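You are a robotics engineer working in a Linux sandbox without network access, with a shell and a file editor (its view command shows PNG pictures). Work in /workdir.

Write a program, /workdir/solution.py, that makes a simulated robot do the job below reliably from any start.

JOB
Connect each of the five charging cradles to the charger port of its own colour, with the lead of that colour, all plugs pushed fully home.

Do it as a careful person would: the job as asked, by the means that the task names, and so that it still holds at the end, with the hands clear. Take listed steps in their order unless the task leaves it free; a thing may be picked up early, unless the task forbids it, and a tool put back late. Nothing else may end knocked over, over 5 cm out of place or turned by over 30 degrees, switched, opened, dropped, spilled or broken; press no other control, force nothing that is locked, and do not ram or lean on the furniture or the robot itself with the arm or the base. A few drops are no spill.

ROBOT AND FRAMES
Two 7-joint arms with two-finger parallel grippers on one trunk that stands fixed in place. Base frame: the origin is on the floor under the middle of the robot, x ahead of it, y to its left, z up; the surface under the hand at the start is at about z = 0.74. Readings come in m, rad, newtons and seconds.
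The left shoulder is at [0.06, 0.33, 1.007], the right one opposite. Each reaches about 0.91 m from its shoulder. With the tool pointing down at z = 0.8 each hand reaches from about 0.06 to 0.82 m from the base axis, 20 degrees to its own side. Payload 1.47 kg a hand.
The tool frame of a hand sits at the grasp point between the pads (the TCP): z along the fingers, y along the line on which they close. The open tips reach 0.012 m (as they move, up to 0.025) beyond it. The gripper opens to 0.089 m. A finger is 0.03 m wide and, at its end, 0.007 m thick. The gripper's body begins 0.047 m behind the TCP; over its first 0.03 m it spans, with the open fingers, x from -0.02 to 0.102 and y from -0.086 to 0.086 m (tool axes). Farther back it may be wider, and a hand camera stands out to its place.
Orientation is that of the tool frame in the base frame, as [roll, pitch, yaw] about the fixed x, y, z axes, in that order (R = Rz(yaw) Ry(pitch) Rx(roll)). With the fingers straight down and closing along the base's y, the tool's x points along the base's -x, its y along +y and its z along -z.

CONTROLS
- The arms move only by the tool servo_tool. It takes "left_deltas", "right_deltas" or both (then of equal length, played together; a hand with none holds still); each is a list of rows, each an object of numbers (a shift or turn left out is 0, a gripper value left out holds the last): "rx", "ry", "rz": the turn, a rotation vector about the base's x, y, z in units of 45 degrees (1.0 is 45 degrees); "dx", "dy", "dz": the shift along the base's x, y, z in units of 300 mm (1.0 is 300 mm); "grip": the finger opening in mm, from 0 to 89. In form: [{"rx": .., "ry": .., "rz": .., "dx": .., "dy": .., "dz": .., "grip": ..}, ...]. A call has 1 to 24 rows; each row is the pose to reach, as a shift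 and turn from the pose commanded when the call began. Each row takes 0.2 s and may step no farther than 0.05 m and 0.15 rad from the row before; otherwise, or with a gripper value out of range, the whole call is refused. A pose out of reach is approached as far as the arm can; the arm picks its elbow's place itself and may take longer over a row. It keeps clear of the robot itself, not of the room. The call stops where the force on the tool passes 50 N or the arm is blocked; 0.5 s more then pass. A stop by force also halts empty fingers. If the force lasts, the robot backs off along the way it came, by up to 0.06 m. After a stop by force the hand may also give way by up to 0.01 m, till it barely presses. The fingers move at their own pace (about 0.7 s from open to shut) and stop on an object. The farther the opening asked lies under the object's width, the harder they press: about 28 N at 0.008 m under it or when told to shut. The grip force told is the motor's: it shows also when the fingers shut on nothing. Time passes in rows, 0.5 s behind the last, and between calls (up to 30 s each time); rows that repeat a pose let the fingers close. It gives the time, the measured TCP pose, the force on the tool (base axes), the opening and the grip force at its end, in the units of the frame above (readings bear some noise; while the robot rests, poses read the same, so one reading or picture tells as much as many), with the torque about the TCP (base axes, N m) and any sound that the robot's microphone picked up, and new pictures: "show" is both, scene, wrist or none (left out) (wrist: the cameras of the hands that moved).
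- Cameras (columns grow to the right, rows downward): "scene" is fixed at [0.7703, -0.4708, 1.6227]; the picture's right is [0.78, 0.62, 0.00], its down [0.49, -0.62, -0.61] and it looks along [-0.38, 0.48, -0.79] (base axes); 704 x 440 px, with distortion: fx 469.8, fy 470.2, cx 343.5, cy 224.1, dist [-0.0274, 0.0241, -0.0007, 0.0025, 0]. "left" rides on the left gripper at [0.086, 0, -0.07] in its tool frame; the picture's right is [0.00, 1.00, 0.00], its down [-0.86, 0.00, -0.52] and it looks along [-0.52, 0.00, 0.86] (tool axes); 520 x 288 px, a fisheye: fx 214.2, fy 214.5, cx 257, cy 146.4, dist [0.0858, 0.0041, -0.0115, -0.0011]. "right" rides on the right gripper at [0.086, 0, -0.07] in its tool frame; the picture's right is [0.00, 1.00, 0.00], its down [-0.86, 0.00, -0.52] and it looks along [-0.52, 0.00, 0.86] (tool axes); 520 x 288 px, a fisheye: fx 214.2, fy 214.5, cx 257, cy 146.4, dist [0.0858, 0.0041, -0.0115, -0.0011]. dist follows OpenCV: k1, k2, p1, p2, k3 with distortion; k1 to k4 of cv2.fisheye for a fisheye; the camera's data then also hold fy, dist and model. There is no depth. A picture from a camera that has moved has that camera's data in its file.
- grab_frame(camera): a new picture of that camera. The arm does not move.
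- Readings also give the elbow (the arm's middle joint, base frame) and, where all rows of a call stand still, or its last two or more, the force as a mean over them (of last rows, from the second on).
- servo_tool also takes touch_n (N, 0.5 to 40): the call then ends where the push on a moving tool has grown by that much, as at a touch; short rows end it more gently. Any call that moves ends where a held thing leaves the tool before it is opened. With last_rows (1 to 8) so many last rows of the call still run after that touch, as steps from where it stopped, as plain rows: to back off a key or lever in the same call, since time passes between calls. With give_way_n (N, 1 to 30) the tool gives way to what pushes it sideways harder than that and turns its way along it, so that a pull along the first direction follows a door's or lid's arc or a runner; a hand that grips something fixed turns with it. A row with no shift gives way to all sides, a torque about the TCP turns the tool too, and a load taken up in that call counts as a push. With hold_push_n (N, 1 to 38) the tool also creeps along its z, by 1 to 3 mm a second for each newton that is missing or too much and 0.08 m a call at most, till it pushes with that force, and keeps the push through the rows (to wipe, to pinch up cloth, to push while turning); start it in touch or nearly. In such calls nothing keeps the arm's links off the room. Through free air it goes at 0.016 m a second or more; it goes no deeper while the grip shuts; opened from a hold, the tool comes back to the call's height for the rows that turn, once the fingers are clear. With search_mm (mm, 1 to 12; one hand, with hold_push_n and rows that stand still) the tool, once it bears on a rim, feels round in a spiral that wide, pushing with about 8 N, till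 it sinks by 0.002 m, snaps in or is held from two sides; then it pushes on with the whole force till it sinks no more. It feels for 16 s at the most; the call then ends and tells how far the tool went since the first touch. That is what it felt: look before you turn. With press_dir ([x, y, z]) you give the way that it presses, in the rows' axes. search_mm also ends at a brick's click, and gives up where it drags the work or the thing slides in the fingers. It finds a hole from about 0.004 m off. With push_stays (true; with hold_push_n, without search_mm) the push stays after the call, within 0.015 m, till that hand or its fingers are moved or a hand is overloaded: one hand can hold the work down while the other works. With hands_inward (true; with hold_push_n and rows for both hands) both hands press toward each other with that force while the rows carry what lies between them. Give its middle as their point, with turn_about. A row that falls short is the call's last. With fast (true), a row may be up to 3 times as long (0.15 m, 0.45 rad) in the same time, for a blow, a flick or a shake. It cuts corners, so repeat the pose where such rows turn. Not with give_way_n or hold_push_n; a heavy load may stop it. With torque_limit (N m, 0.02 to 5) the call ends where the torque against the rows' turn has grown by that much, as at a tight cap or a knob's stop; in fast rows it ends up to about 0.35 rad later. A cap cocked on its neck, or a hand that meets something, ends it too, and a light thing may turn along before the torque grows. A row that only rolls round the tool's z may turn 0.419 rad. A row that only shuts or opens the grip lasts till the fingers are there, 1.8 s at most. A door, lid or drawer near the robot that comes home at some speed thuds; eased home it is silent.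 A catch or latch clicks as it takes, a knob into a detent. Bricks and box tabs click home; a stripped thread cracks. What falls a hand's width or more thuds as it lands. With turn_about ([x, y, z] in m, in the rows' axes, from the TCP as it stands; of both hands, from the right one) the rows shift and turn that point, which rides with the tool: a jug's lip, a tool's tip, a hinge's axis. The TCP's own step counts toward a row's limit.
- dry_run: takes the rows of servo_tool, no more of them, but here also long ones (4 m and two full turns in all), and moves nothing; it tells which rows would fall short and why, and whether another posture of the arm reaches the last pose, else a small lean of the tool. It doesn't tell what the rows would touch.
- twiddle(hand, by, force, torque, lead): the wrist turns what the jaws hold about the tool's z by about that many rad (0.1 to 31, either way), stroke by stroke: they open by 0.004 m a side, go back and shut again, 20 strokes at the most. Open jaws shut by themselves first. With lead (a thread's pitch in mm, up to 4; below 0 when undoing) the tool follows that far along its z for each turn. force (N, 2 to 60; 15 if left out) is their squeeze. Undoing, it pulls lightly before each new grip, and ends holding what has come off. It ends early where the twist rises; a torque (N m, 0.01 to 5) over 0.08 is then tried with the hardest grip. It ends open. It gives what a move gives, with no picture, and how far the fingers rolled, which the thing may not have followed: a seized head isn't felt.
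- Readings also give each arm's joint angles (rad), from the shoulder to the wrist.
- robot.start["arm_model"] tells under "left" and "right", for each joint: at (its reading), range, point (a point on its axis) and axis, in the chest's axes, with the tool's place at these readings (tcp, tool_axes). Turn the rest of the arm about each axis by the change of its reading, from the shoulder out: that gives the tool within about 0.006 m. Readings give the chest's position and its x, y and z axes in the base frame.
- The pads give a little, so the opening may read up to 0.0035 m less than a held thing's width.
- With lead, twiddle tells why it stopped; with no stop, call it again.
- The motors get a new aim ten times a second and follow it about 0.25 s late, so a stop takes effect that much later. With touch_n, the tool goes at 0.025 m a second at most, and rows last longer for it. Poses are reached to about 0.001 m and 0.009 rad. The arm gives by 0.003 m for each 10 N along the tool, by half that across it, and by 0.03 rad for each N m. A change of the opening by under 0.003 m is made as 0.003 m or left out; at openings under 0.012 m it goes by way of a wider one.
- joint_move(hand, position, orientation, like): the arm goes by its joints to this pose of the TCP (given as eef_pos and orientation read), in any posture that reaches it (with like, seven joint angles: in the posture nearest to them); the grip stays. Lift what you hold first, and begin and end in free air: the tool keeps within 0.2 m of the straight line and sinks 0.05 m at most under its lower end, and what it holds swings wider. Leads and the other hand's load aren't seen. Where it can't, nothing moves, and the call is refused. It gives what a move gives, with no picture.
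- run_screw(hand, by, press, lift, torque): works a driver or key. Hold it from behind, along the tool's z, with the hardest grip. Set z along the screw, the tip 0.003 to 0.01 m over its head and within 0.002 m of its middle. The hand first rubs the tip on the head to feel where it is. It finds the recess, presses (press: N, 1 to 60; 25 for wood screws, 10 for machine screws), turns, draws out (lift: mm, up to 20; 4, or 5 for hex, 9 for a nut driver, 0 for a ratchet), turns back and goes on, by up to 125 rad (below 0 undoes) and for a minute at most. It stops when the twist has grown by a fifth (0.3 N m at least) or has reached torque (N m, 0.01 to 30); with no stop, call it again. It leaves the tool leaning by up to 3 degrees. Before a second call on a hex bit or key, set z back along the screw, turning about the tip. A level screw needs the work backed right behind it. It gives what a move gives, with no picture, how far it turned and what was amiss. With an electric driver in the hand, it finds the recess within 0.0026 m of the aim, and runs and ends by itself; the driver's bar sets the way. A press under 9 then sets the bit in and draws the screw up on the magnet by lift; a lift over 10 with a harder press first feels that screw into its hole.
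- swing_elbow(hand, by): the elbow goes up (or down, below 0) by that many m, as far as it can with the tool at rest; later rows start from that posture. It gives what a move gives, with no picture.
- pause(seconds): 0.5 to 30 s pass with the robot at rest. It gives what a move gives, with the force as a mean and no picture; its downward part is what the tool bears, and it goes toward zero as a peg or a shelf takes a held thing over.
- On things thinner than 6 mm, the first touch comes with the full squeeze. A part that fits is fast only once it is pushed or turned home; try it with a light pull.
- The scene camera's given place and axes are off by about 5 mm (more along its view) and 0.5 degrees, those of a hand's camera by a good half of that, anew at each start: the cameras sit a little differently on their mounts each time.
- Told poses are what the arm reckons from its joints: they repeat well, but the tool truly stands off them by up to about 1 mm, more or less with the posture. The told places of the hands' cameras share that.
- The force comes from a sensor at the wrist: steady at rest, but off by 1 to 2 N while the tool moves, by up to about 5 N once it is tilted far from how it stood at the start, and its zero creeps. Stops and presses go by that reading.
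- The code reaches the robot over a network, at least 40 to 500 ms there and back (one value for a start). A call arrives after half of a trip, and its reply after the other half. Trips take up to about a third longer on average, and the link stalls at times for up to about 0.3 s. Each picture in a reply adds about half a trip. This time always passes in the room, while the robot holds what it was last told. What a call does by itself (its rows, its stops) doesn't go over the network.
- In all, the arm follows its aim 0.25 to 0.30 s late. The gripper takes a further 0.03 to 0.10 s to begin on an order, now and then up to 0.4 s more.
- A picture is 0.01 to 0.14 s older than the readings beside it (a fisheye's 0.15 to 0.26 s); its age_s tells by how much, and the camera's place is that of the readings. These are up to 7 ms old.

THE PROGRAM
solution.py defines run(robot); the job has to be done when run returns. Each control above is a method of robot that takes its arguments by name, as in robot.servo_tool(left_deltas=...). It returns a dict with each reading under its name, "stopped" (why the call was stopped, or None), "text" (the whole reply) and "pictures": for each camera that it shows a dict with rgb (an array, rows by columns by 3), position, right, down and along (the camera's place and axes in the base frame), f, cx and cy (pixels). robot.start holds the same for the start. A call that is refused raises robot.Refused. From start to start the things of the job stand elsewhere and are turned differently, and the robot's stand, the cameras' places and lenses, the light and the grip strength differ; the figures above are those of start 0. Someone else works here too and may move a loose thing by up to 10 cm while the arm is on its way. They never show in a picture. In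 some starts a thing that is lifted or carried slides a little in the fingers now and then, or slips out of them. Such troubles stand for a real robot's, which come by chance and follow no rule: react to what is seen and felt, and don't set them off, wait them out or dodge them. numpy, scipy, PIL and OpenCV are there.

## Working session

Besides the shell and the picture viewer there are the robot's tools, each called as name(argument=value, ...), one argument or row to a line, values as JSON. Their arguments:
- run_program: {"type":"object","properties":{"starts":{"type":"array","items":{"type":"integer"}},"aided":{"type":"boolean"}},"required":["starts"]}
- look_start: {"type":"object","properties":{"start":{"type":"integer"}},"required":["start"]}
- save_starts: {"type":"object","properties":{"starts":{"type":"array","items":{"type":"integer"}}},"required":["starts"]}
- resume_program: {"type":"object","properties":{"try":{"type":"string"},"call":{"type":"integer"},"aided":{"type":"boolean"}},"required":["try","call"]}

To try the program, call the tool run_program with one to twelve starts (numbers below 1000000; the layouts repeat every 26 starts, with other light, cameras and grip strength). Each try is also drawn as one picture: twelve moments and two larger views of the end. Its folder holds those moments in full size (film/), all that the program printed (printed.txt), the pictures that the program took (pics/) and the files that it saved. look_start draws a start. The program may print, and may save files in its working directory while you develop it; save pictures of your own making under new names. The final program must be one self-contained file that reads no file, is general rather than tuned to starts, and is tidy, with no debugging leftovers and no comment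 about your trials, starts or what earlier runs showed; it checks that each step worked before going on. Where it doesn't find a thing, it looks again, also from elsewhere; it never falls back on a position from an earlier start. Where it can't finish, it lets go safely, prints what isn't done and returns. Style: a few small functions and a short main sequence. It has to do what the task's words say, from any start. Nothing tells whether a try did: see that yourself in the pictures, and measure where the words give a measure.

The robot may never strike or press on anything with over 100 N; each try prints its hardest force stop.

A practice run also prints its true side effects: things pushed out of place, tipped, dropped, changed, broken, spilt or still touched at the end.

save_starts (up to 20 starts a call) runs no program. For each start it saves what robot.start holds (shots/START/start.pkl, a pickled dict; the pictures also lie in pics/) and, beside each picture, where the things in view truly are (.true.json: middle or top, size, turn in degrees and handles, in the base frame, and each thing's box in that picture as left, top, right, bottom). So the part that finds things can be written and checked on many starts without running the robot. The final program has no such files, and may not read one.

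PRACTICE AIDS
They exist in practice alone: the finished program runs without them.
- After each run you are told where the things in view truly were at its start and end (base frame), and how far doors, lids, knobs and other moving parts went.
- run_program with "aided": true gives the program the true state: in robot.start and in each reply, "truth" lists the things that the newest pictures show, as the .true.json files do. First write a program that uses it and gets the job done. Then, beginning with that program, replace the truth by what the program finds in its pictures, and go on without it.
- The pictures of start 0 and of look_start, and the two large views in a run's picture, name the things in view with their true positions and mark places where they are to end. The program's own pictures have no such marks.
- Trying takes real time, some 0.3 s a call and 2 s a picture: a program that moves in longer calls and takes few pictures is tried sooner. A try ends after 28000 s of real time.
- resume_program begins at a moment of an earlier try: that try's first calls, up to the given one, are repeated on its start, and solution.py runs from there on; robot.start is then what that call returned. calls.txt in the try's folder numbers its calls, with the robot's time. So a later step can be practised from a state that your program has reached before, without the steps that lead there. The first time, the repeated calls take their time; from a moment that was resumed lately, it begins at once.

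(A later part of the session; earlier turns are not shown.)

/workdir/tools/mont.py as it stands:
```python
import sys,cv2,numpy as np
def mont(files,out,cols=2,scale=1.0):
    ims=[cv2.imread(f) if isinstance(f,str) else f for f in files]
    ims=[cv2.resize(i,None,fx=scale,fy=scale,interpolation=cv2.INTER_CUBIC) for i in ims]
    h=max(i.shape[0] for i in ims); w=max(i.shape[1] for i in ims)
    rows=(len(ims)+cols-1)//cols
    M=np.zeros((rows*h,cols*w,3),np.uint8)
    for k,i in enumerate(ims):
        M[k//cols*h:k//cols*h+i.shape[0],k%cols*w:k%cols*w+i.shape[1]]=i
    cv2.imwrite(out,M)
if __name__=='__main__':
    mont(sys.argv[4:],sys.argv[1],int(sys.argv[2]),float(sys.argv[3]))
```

View /workdir/v/a.png

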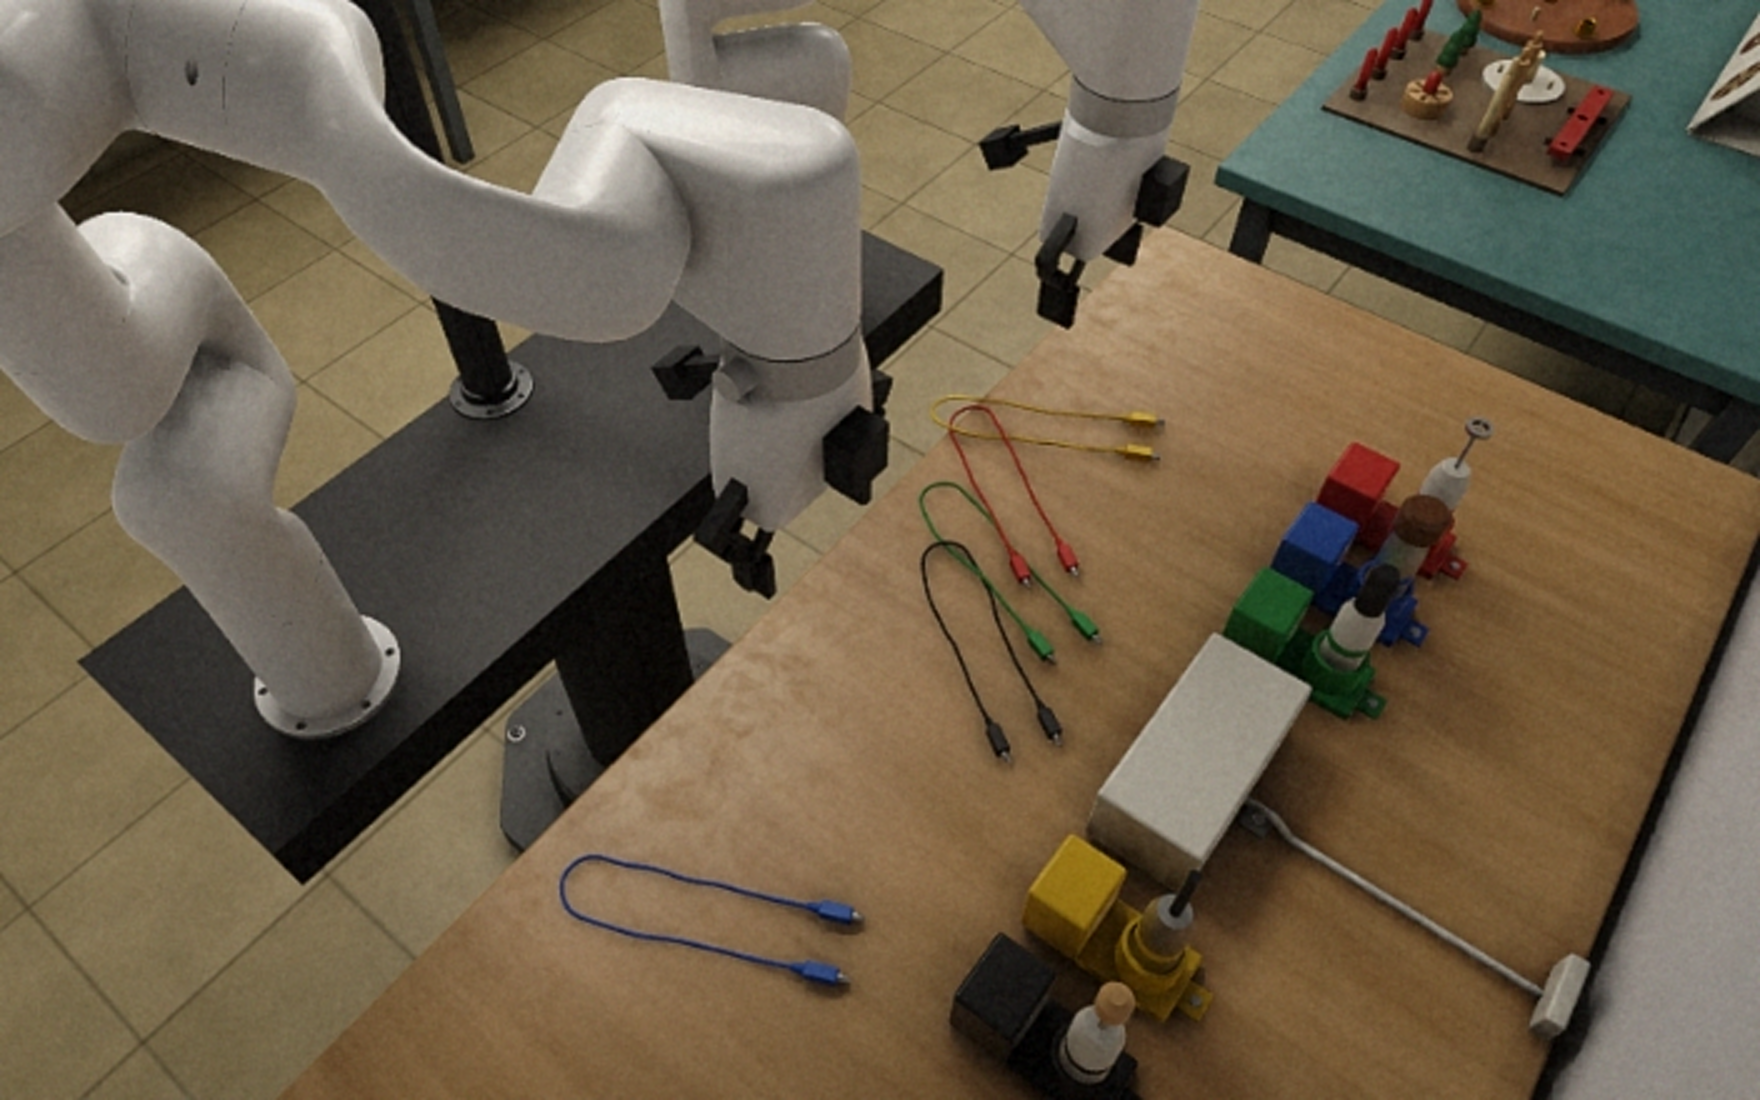

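View /workdir/v/b.png

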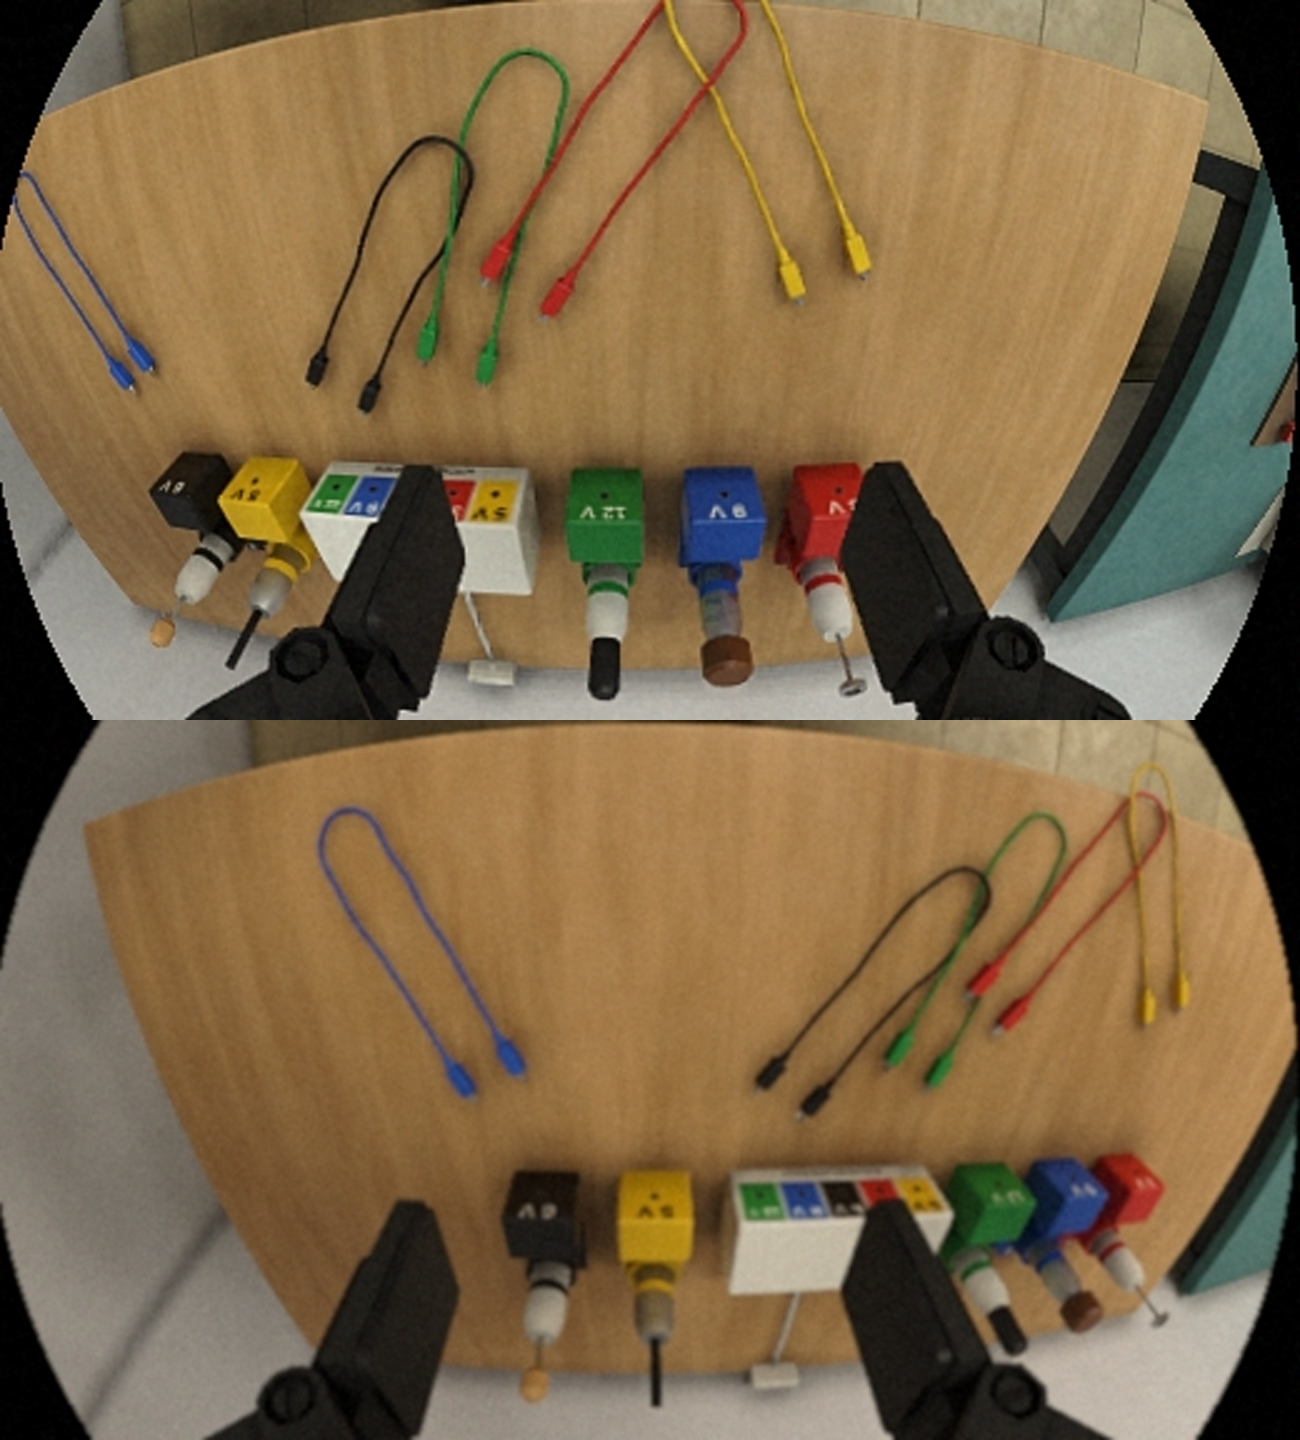

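View /workdir/v/c.png

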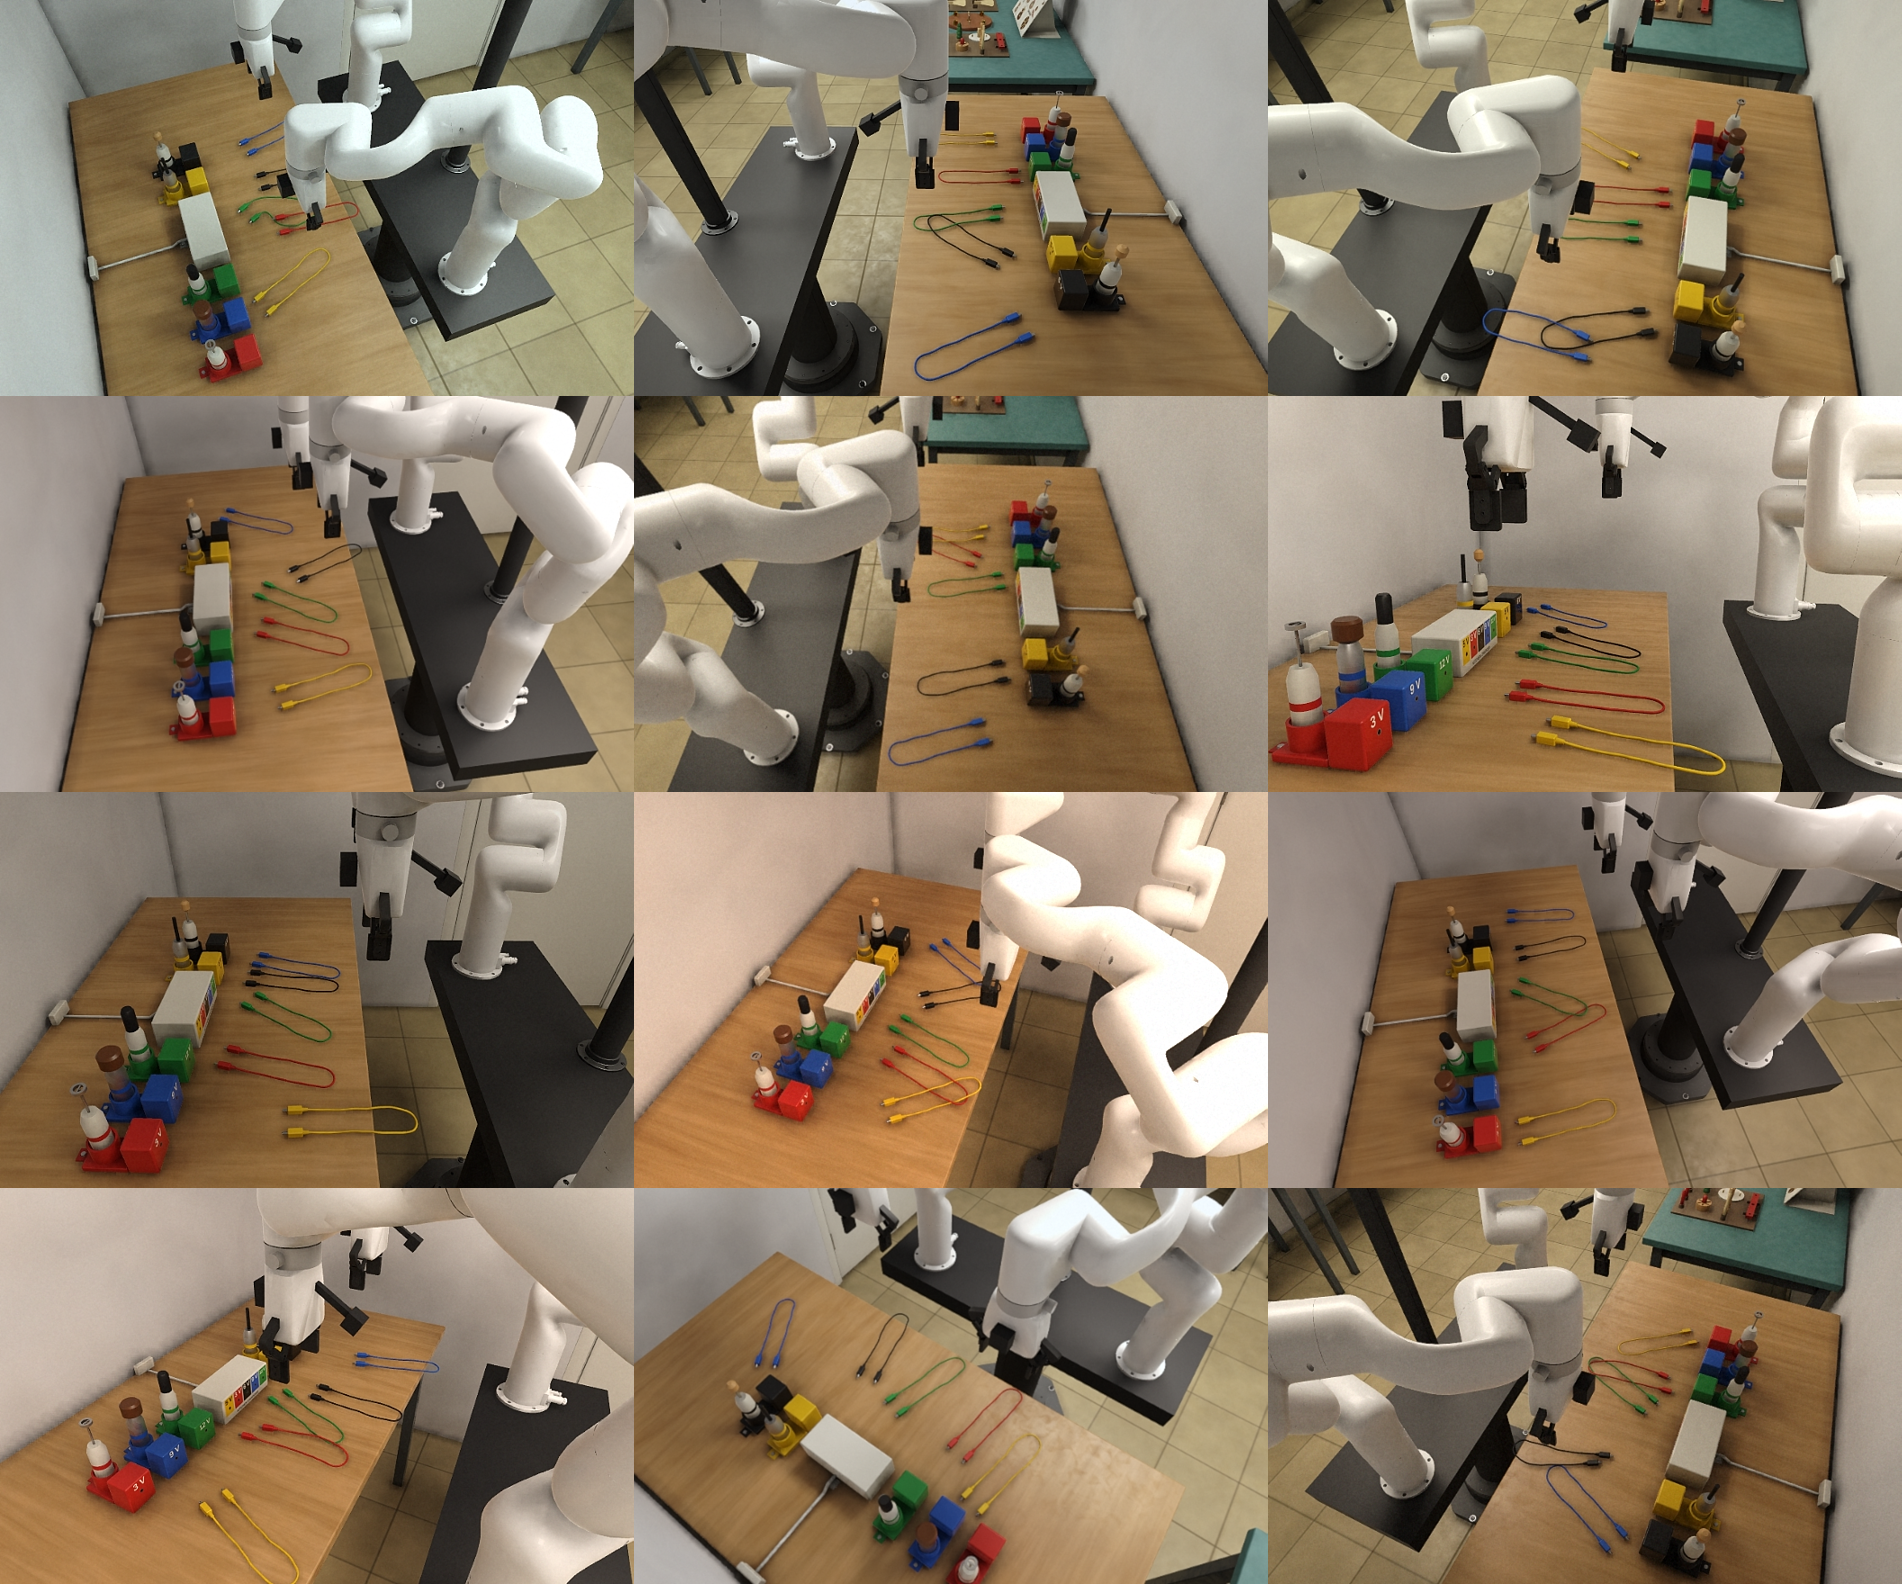

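```bash
cd /workdir; python3 tools/mont.py v/c.png 4 0.95 $(for i in 1 2 3 4 5 6 7 8 9 10 11 12; do echo shots/$i/pics/000_right.png shots/$i/pics/000_left.png; done)
python3 - <<'E'
import json,pickle,numpy as np
for s in range(26):
    st=pickle.load(open(f'shots/{s}/start.pkl','rb'))
    th={}
    for c in ('scene','left','right'):
        for t in json.load(open(f'shots/{s}/pics/000_{c}.true.json'))['things']:
            th[(t['name'],tuple(t['centre']))]=t
    print(s,st['left_eef_pos'],st['right_eef_pos'],st['left_orientation'],st['chest position'])
    print('   ',' '.join(f"{n[0][:3]}({t['centre'][0]:.3f},{t['centre'][1]:.3f},{t['centre'][2]:.3f}|{t['yaw']+90:.0f},{t['tilt']})" for n,t in sorted(th.items()) if 'lead' not in n[0]))
E
```

```text
0 [0.4477, 0.241, 1.0105] [0.4473, -0.1192, 1.0388] [-3.142, 0.0, -3.141] [-0.0001, -0.0004, 1.0069]
    bla(0.563,-0.020,0.746|-33,90) bla(0.589,0.021,0.746|-32,90) blu(0.549,-0.221,0.746|25,90) blu(0.569,-0.265,0.746|25,90) ele(0.756,0.210,0.824|0,0) gre(0.540,0.083,0.746|-22,90) gre(0.560,0.125,0.746|-19,90) red(0.478,0.143,0.746|-34,88) red(0.507,0.182,0.746|-35,90) yel(0.472,0.385,0.746|28,90) yel(0.492,0.341,0.746|25,90)
1 [0.4309, 0.1689, 1.0199] [0.4248, -0.1835, 1.0673] [-3.141, 0.0, -3.142] [0.0, -0.0, 1.0069]
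    bla(0.457,-0.147,0.746|-1,90) bla(0.458,-0.099,0.746|-1,90) blu(0.458,-0.237,0.746|15,90) blu(0.470,-0.284,0.746|15,90) ele(0.706,0.160,0.824|0,0) gre(0.517,-0.010,0.746|25,90) gre(0.538,-0.053,0.746|25,90) red(0.450,0.011,0.746|-4,91) red(0.454,0.059,0.746|-4,90) yel(0.554,0.260,0.746|23,90) yel(0.573,0.216,0.746|23,90)
2 [0.4194, 0.1949, 1.067] [0.4454, -0.124, 1.0285] [3.14, 0.0, 3.14] [-0.0, -0.0001, 1.007]
    bla(0.583,-0.117,0.746|-28,90) bla(0.624,-0.085,0.746|-32,90) blu(0.616,-0.256,0.746|25,90) blu(0.637,-0.299,0.746|25,90) can(0.806,-0.110,0.832|0,0) gre(0.601,0.027,0.746|9,90) gre(0.609,0.067,0.746|11,90) red(0.669,0.224,0.746|0,90) red(0.670,0.176,0.746|0,90) yel(0.611,0.367,0.746|-1,90) yel(0.612,0.415,0.746|-1,90)
3 [0.4585, 0.3028, 1.0575] [0.4334, -0.162, 1.0189] [-3.142, 0.0, 3.141] [-0.0001, 0.0, 1.0071]
    bla(0.592,-0.141,0.746|15,90) bla(0.616,-0.184,0.746|24,90) blu(0.489,-0.221,0.746|-13,89) blu(0.494,-0.264,0.746|1,90) gre(0.545,0.081,0.746|9,90) gre(0.552,0.033,0.746|9,90) nut(0.756,0.305,0.818|0,0) red(0.606,0.202,0.746|8,90) red(0.612,0.154,0.746|8,90) yel(0.493,0.266,0.746|-26,90) yel(0.513,0.309,0.746|-26,90)
4 [0.3828, 0.0824, 1.1122] [0.4183, -0.1977, 1.0325] [-3.141, 0.0, -3.141] [0.0, 0.0, 1.0071]
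    bla(0.417,-0.119,0.746|27,90) bla(0.438,-0.162,0.746|27,90) blu(0.609,-0.454,0.746|-26,90) blu(0.630,-0.410,0.746|-26,90) can(0.706,-0.210,0.832|0,0) gre(0.513,-0.109,0.746|-34,90) gre(0.539,-0.069,0.746|-34,90) red(0.521,0.020,0.746|-25,90) red(0.541,0.064,0.746|-25,90) yel(0.497,0.273,0.746|14,90) yel(0.509,0.227,0.746|14,90)
5 [0.3844, 0.2579, 1.1035] [0.3786, -0.1005, 1.0773] [3.14, 0.003, 3.14] [0.0, -0.0, 1.007]
    bla(0.596,-0.125,0.746|14,90) bla(0.607,-0.171,0.746|14,90) blu(0.541,-0.278,0.746|17,90) blu(0.554,-0.324,0.746|17,90) gre(0.609,0.163,0.746|11,90) gre(0.618,0.116,0.746|11,90) red(0.528,0.199,0.746|-22,90) red(0.550,0.240,0.746|-31,90) yel(0.560,0.313,0.746|15,90) yel(0.574,0.357,0.746|15,90)
6 [0.5177, 0.4074, 1.0276] [0.4465, -0.1218, 1.0417] [3.14, 0.002, -3.14] [0.0, 0.0002, 1.007]
    bla(0.549,-0.093,0.746|-30,90) bla(0.573,-0.051,0.746|-30,90) blu(0.629,-0.286,0.746|-33,90) blu(0.655,-0.245,0.746|-33,90) gre(0.573,0.027,0.746|-15,90) gre(0.586,0.073,0.746|-15,90) nut(0.756,0.355,0.818|0,0) red(0.544,0.212,0.746|-4,90) red(0.547,0.260,0.746|-4,90) yel(0.467,0.331,0.746|-11,90) yel(0.476,0.378,0.746|-11,90)
7 [0.3835, 0.0835, 1.0619] [0.3871, -0.2535, 1.1151] [3.142, 0.002, -3.14] [-0.0001, 0.0004, 1.0068]
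    bla(0.631,-0.282,0.746|-7,90) bla(0.636,-0.234,0.746|-7,90) blu(0.619,-0.366,0.746|-15,90) blu(0.632,-0.320,0.746|-15,90) gre(0.607,-0.184,0.746|-34,90) gre(0.634,-0.144,0.746|-34,90) red(0.640,0.000,0.746|-13,90) red(0.651,0.047,0.746|-13,90) yel(0.503,0.200,0.746|4,90) yel(0.506,0.152,0.746|4,90)
8 [0.3506, 0.1735, 1.0949] [0.4344, -0.1599, 1.0486] [-3.141, -0.002, -3.141] [0.0002, 0.0, 1.0072]
    bla(0.567,-0.052,0.746|37,90) bla(0.596,-0.091,0.746|37,90) blu(0.612,-0.328,0.746|-33,90) blu(0.641,-0.290,0.746|-33,90) can(0.806,-0.160,0.832|0,0) gre(0.611,0.013,0.746|-18,90) gre(0.625,0.059,0.746|-18,90) red(0.586,0.119,0.746|-13,90) red(0.599,0.166,0.746|-17,90) yel(0.518,0.304,0.746|39,90) yel(0.549,0.268,0.746|39,90)
9 [0.3405, 0.1945, 1.1142] [0.3832, -0.0803, 1.0749] [-3.142, 0.0, -3.14] [0.0001, 0.0001, 1.0069]
    bla(0.620,-0.077,0.746|8,90) bla(0.627,-0.125,0.746|8,90) blu(0.642,-0.303,0.746|-5,90) blu(0.646,-0.255,0.746|-5,90) gre(0.625,0.012,0.746|-31,90) gre(0.650,0.053,0.746|-31,90) red(0.601,0.246,0.746|22,90) red(0.619,0.202,0.746|18,90) yel(0.654,0.473,0.746|6,90) yel(0.659,0.425,0.746|6,90)
10 [0.4192, 0.1937, 1.0391] [0.4368, -0.1527, 1.0529] [-3.14, -0.002, 3.142] [-0.0002, 0.0001, 1.007]
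    bla(0.522,-0.092,0.746|0,90) bla(0.523,-0.140,0.746|0,90) blu(0.480,-0.293,0.746|17,90) blu(0.494,-0.339,0.746|17,90) can(0.756,-0.160,0.832|0,0) gre(0.594,-0.078,0.746|-23,90) gre(0.611,-0.033,0.746|-21,90) red(0.567,0.063,0.746|15,90) red(0.594,0.109,0.746|7,90) yel(0.532,0.268,0.746|-21,90) yel(0.549,0.313,0.746|-21,90)
11 [0.4482, 0.1156, 1.04] [0.3768, -0.2685, 1.0738] [-3.142, 0.0, 3.14] [0.0, 0.0001, 1.0071]
    bla(0.496,-0.195,0.746|15,90) bla(0.508,-0.241,0.746|15,90) blu(0.614,-0.441,0.746|32,90) blu(0.639,-0.482,0.746|32,90) gre(0.527,-0.128,0.746|-15,90) gre(0.540,-0.082,0.746|-15,90) nut(0.756,0.155,0.818|0,0) red(0.536,0.065,0.746|-7,90) red(0.542,0.112,0.746|-7,90) yel(0.616,0.158,0.746|-10,90) yel(0.624,0.205,0.746|-10,90)
12 [0.3585, 0.156, 1.1052] [0.4116, -0.2116, 1.0472] [3.14, -0.002, 3.138] [-0.0, -0.0001, 1.007]
    bla(0.448,-0.131,0.746|28,90) bla(0.467,-0.101,0.746|16,90) blu(0.544,-0.299,0.746|-28,90) blu(0.566,-0.256,0.746|-27,90) gre(0.504,0.058,0.746|-16,90) gre(0.525,0.103,0.746|-26,90) hon(0.706,-0.255,0.831|0,0) red(0.527,0.191,0.746|-7,90) red(0.549,0.144,0.746|3,90) yel(0.541,0.380,0.746|35,90) yel(0.569,0.341,0.746|35,90)
13 [0.4555, 0.3013, 1.0157] [0.4447, -0.1287, 1.0235] [-3.14, 0.002, -3.138] [0.0001, -0.0001, 1.0072]
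    bla(0.556,-0.043,0.746|15,90) bla(0.568,-0.089,0.746|15,90) blu(0.463,-0.114,0.746|7,90) blu(0.469,-0.162,0.746|7,90) gre(0.571,0.107,0.746|-10,90) gre(0.579,0.154,0.746|-10,90) nut(0.756,0.305,0.818|0,0) red(0.602,0.245,0.746|-7,90) red(0.607,0.292,0.746|-4,90) yel(0.532,0.361,0.746|17,90) yel(0.535,0.390,0.746|18,90)
14 [0.4127, 0.2095, 1.0303] [0.3776, -0.1038, 1.0802] [3.142, 0.002, 3.141] [0.0, -0.0002, 1.0068]
    bla(0.580,-0.168,0.746|-16,90) bla(0.593,-0.123,0.746|-8,90) blu(0.548,-0.283,0.746|17,90) blu(0.562,-0.329,0.746|17,90) ele(0.756,0.210,0.824|0,0) gre(0.561,0.042,0.746|29,90) gre(0.571,0.002,0.746|26,90) red(0.542,0.190,0.746|30,90) red(0.566,0.149,0.746|30,90) yel(0.607,0.344,0.746|15,90) yel(0.620,0.298,0.746|15,90)
15 [0.417, 0.2005, 1.03] [0.4283, -0.1754, 1.036] [-3.141, 0.0, 3.141] [0.0002, -0.0, 1.0069]
    bla(0.535,-0.150,0.746|-22,90) bla(0.553,-0.106,0.746|-22,90) blu(0.477,-0.295,0.746|20,90) blu(0.493,-0.341,0.746|20,90) gre(0.531,0.056,0.746|-17,90) gre(0.554,0.099,0.746|-21,90) nut(0.706,0.255,0.818|0,0) red(0.465,0.100,0.746|-16,90) red(0.484,0.136,0.746|-20,90) yel(0.536,0.377,0.746|8,90) yel(0.543,0.330,0.746|8,90)
16 [0.4351, 0.1569, 1.0651] [0.4993, -0.336, 1.0242] [-3.14, -0.002, 3.141] [0.0001, 0.0, 1.0069]
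    bla(0.529,-0.171,0.746|-20,90) bla(0.548,-0.127,0.746|-24,90) blu(0.475,-0.317,0.746|-33,90) blu(0.501,-0.276,0.746|-33,90) gre(0.540,0.010,0.746|24,90) gre(0.565,-0.032,0.746|28,90) hon(0.756,-0.305,0.831|0,0) red(0.547,0.093,0.746|-30,90) red(0.571,0.135,0.746|-30,90) yel(0.561,0.322,0.746|8,90) yel(0.568,0.274,0.746|8,90)
17 [0.3654, 0.1405, 1.0805] [0.383, -0.2592, 1.0931] [3.136, 0.0, 3.138] [0.0001, -0.0001, 1.0068]
    bla(0.527,-0.092,0.746|5,90) bla(0.532,-0.140,0.746|5,90) blu(0.587,-0.415,0.746|-38,90) blu(0.616,-0.377,0.746|-38,90) gre(0.614,-0.076,0.746|-7,90) gre(0.620,-0.028,0.746|-7,90) red(0.528,0.084,0.746|-30,90) red(0.551,0.126,0.746|-30,90) yel(0.528,0.320,0.746|15,90) yel(0.540,0.274,0.746|14,90)
18 [0.3733, 0.118, 1.1001] [0.3572, -0.1607, 1.0983] [-3.142, 0.0, 3.142] [-0.0001, -0.0, 1.0072]
    bla(0.574,-0.218,0.746|-20,90) bla(0.591,-0.173,0.746|-20,90) blu(0.595,-0.279,0.746|12,90) blu(0.604,-0.326,0.746|11,90) gre(0.570,-0.104,0.746|-10,90) gre(0.578,-0.057,0.746|-10,90) red(0.580,0.194,0.746|32,90) red(0.605,0.153,0.746|32,90) yel(0.479,0.342,0.746|24,90) yel(0.499,0.298,0.746|24,90)
19 [0.4145, 0.207, 1.0651] [0.4436, -0.1316, 1.0375] [3.138, 0.004, 3.142] [0.0002, -0.0002, 1.0071]
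    bla(0.529,-0.144,0.746|-18,90) bla(0.544,-0.098,0.746|-18,90) blu(0.550,-0.281,0.746|-17,90) blu(0.564,-0.235,0.746|-17,90) can(0.756,-0.110,0.832|0,0) gre(0.605,0.051,0.746|10,90) gre(0.613,0.003,0.746|10,90) red(0.551,0.263,0.746|11,90) red(0.560,0.216,0.746|11,90) yel(0.578,0.399,0.746|-10,90) yel(0.586,0.446,0.746|-10,90)
20 [0.4302, 0.1714, 1.0716] [0.3448, -0.1854, 1.1129] [3.14, 0.0, 3.141] [0.0, 0.0001, 1.0071]
    bla(0.568,-0.198,0.746|24,90) bla(0.587,-0.242,0.746|24,90) blu(0.685,-0.411,0.746|-9,90) blu(0.693,-0.364,0.746|-9,90) gre(0.595,-0.055,0.746|-25,90) gre(0.615,-0.011,0.746|-25,90) red(0.627,0.049,0.746|-36,90) red(0.654,0.089,0.746|-36,90) yel(0.565,0.187,0.746|-13,89) yel(0.574,0.236,0.746|-10,90)
21 [0.3799, 0.2646, 1.1151] [0.4539, -0.0903, 1.016] [3.141, 0.0, -3.14] [-0.0001, -0.0001, 1.0071]
    bla(0.538,-0.089,0.746|-17,90) bla(0.541,-0.129,0.746|-21,90) blu(0.472,-0.298,0.746|-31,90) blu(0.496,-0.256,0.746|-31,90) can(0.706,-0.110,0.832|0,0) gre(0.517,0.010,0.746|9,90) gre(0.524,-0.037,0.746|8,90) red(0.486,0.202,0.746|-13,90) red(0.497,0.249,0.746|-13,90) yel(0.507,0.320,0.746|-7,90) yel(0.512,0.367,0.746|-7,90)
22 [0.4157, 0.2029, 1.0923] [0.4369, -0.1534, 1.0398] [3.141, 0.0, -3.142] [-0.0, -0.0001, 1.0073]
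    bla(0.602,-0.161,0.746|-9,90) bla(0.609,-0.113,0.746|-9,90) blu(0.597,-0.266,0.746|33,90) blu(0.622,-0.307,0.746|33,90) gre(0.577,0.144,0.746|10,90) gre(0.586,0.097,0.746|10,90) hon(0.756,-0.205,0.831|0,0) red(0.525,0.232,0.746|-10,89) red(0.530,0.193,0.746|-3,90) yel(0.576,0.370,0.746|29,90) yel(0.598,0.327,0.746|28,90)
23 [0.4523, 0.2419, 1.0472] [0.4136, -0.2083, 1.0379] [-3.141, 0.0, 3.142] [0.0001, 0.0001, 1.0069]
    bla(0.549,-0.197,0.746|-33,90) bla(0.575,-0.156,0.746|-33,90) blu(0.514,-0.245,0.746|20,90) blu(0.530,-0.290,0.746|20,90) gre(0.554,0.064,0.746|-15,90) gre(0.568,0.110,0.746|-13,90) nut(0.756,0.255,0.818|0,0) red(0.551,0.213,0.746|10,90) red(0.552,0.173,0.746|6,90) yel(0.506,0.296,0.746|-12,90) yel(0.516,0.343,0.746|-12,90)
24 [0.4217, 0.1909, 1.0685] [0.4143, -0.2058, 1.0713] [3.141, 0.0, -3.14] [-0.0001, -0.0001, 1.0069]
    bla(0.552,-0.122,0.746|-5,90) bla(0.557,-0.076,0.746|1,90) blu(0.619,-0.396,0.746|-2,90) blu(0.620,-0.348,0.746|-2,90) gre(0.560,0.024,0.746|18,90) gre(0.566,-0.023,0.746|13,90) nut(0.756,0.255,0.818|0,0) red(0.568,0.109,0.746|-7,90) red(0.598,0.165,0.746|-6,88) yel(0.589,0.250,0.746|23,90) yel(0.616,0.209,0.746|29,90)
25 [0.3835, 0.0796, 1.0566] [0.4361, -0.2511, 1.0707] [3.141, 0.0, 3.14] [-0.0001, -0.0, 1.0069]
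    bla(0.572,-0.302,0.746|-9,90) bla(0.579,-0.255,0.746|-9,90) blu(0.497,-0.348,0.746|-3,90) blu(0.500,-0.300,0.746|-3,90) can(0.756,-0.260,0.832|0,0) gre(0.570,-0.041,0.746|12,90) gre(0.581,-0.088,0.746|12,90) red(0.566,0.088,0.746|25,90) red(0.586,0.044,0.746|24,90) yel(0.548,0.238,0.746|-28,90) yel(0.571,0.280,0.746|-28,90)
```

View /workdir/v/c.png

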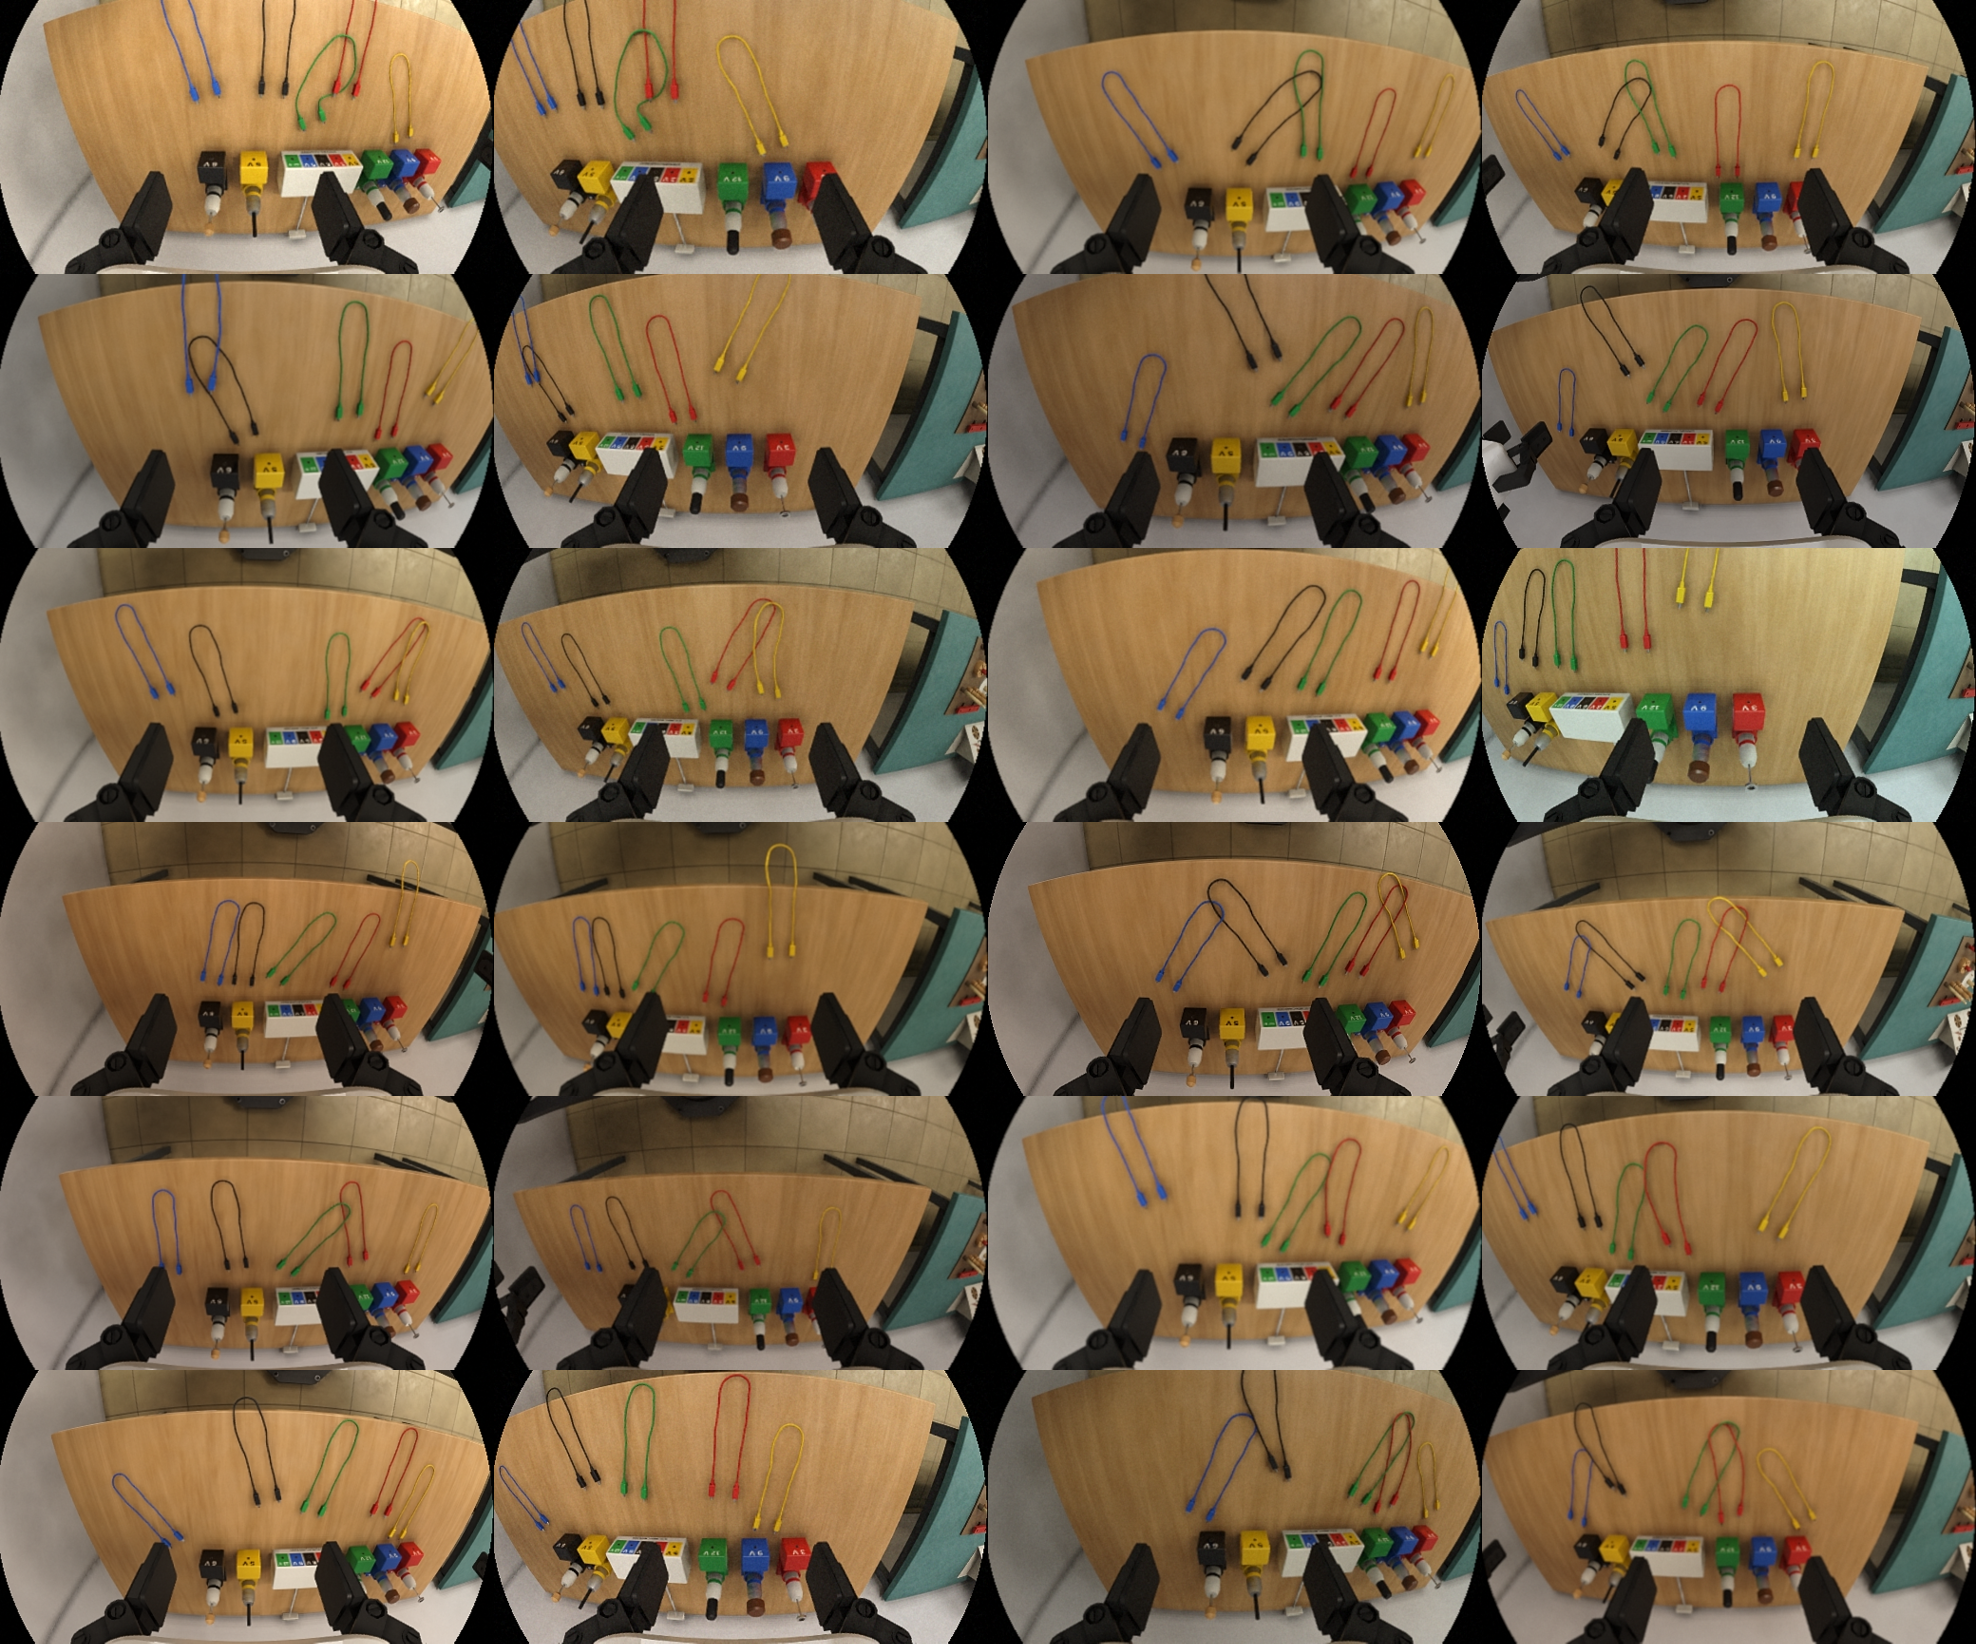

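```bash
cd /workdir; cat > tools/geo.py <<'E'
import numpy as np, cv2, json, pickle
def load(png):
    p=json.load(open(png[:-4]+'.json'))
    for k in ('position','right','down','along','dist'): p[k]=np.array(p[k],float)
    p['rgb']=cv2.imread(png)[:,:,::-1].copy()
    return p
def axes(p): return np.array([p['right'],p['down'],p['along']])
def project(p,X):
    X=np.asarray(X,float); c=(X-p['position'])@axes(p).T
    k=p['dist']
    if p['model']=='fisheye':
        r=np.hypot(c[...,0],c[...,1])+1e-12; t=np.arctan2(r,c[...,2]); t2=t*t
        d=t*(1+t2*(k[0]+t2*(k[1]+t2*(k[2]+t2*k[3]))))/r
        x,y=c[...,0]*d,c[...,1]*d
    else:
        a,b=c[...,0]/c[...,2],c[...,1]/c[...,2]; r2=a*a+b*b; g=1+r2*(k[0]+r2*(k[1]+r2*k[4]))
        x=a*g+2*k[2]*a*b+k[3]*(r2+2*a*a); y=b*g+k[2]*(r2+2*b*b)+2*k[3]*a*b
    return np.stack([p['f']*x+p['cx'],p['fy']*y+p['cy']],-1)
def ray(p,uv):
    uv=np.asarray(uv,float); x=(uv[...,0]-p['cx'])/p['f']; y=(uv[...,1]-p['cy'])/p['fy']; k=p['dist']
    d=np.hypot(x,y)+1e-12; t=d.copy()
    for _ in range(12):
        t2=t*t; t=d/(1+t2*(k[0]+t2*(k[1]+t2*(k[2]+t2*k[3]))))
    c=np.stack([np.sin(t)*x/d,np.sin(t)*y/d,np.cos(t)],-1)
    return c@axes(p)
def tri(obs):
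    A=np.zeros((3,3));b=np.zeros(3)
    for p,uv in obs:
        d=ray(p,uv);M=np.eye(3)-np.outer(d,d);A+=M;b+=M@p['position']
    return np.linalg.solve(A,b)
def onplane(p,uv,axis,val):
    d=ray(p,uv); return p['position']+d*((val-p['position'][axis])/d[...,axis])[...,None]
def warp(p,G):
    uv=project(p,G).astype(np.float32)
    return cv2.remap(p['rgb'],uv[...,0],uv[...,1],cv2.INTER_CUBIC)
E
python3 - <<'E'
import sys; sys.path.insert(0,'tools')
from geo import *
L=load('shots/0/pics/000_left.png');R=load('shots/0/pics/000_right.png')
print(tri([(L,np.array([604,495])/2.5),(R,np.array([994,1181-720])/2.5)]))
print(tri([(L,np.array([495,494])/2.5),(R,np.array([917,1191-720])/2.5)]))
print(tri([(L,np.array([255,480])/2.5),(R,np.array([655,1196-720])/2.5)]))
print(tri([(L,np.array([334,487])/2.5),(R,np.array([761,1195-720])/2.5)]))
E
cat > solution.py <<'E'
import numpy as np, time, os, pickle
from scipy.spatial.transform import Rotation as Rot
DOWN=np.diag([-1.,1,-1])
def run(robot):
    st={'r':robot.start}
    print(os.getcwd(), os.listdir('.'), os.path.exists('/workdir/tools'))
    def pose(h):
        r=st['r']; return np.array(r[h+'_eef_pos']),Rot.from_euler('xyz',r[h+'_orientation']).as_matrix()
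    def move(h,p,R=DOWN,grip=None,step=0.045,**kw):
        p0,R0=pose(h); d=np.array(p)-p0; w=Rot.from_matrix(R@R0.T).as_rotvec()
        n=int(max(1,np.ceil(np.linalg.norm(d)/step),np.ceil(np.linalg.norm(w)/0.14)))
        rows=[]
        for i in range(1,n+1):
            a=d*i/n/0.3;b=w*i/n/(np.pi/4)
            row=dict(dx=a[0],dy=a[1],dz=a[2],rx=b[0],ry=b[1],rz=b[2])
            if grip is not None: row['grip']=grip
            rows.append({k:float(v) for k,v in row.items()})
        rows.append(rows[-1])
        t=time.time()
        r=robot.servo_tool(**{h+'_deltas':rows},**kw); st['r']=r
        print('MOVE',h,np.round(p,4),'->',r[h+'_eef_pos'],r[h+'_orientation'],r[h+'_force'],r[h+'_width'],r['stopped'],r['clock'],'wall %.1f'%(time.time()-t))
        return r
    r=move('left',[0.55,0.21,0.88],show='wrist')
    print(r['text']); print(r.keys()); print(r.get('truth'))
    move('left',[0.60,0.21,0.82],show='wrist')
    move('left',[0.625,0.21,0.785],show='wrist')
    move('left',[0.625,0.26,0.785],show='wrist')
    move('left',[0.625,0.35,0.785],show='wrist')
    move('left',[0.60,0.1,0.82],show='wrist')
    move('left',[0.625,0.08,0.785],show='both')
    move('left',[0.625,0.03,0.785],show='wrist')
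    move('left',[0.55,0.125,0.80],show='wrist',grip=40)
    move('left',[0.50,0.18,0.80],show='wrist',grip=26)
    r=robot.grab_frame(camera='right'); print(r.keys(), r['text'])
    r=robot.dry_run(left_deltas=[dict(dx=0.3),dict(dx=0.3,dy=-1.0),dict(dx=0.5,dy=-1.5),dict(dx=0.5,dy=-2.0)]); print(r)
E
```

```text
[0.66605727 0.210069   0.77488372]
[0.66451512 0.12295531 0.78069811]
[ 0.66414358 -0.10875706  0.78014835]
[ 0.66230338 -0.02080109  0.78260052]
```

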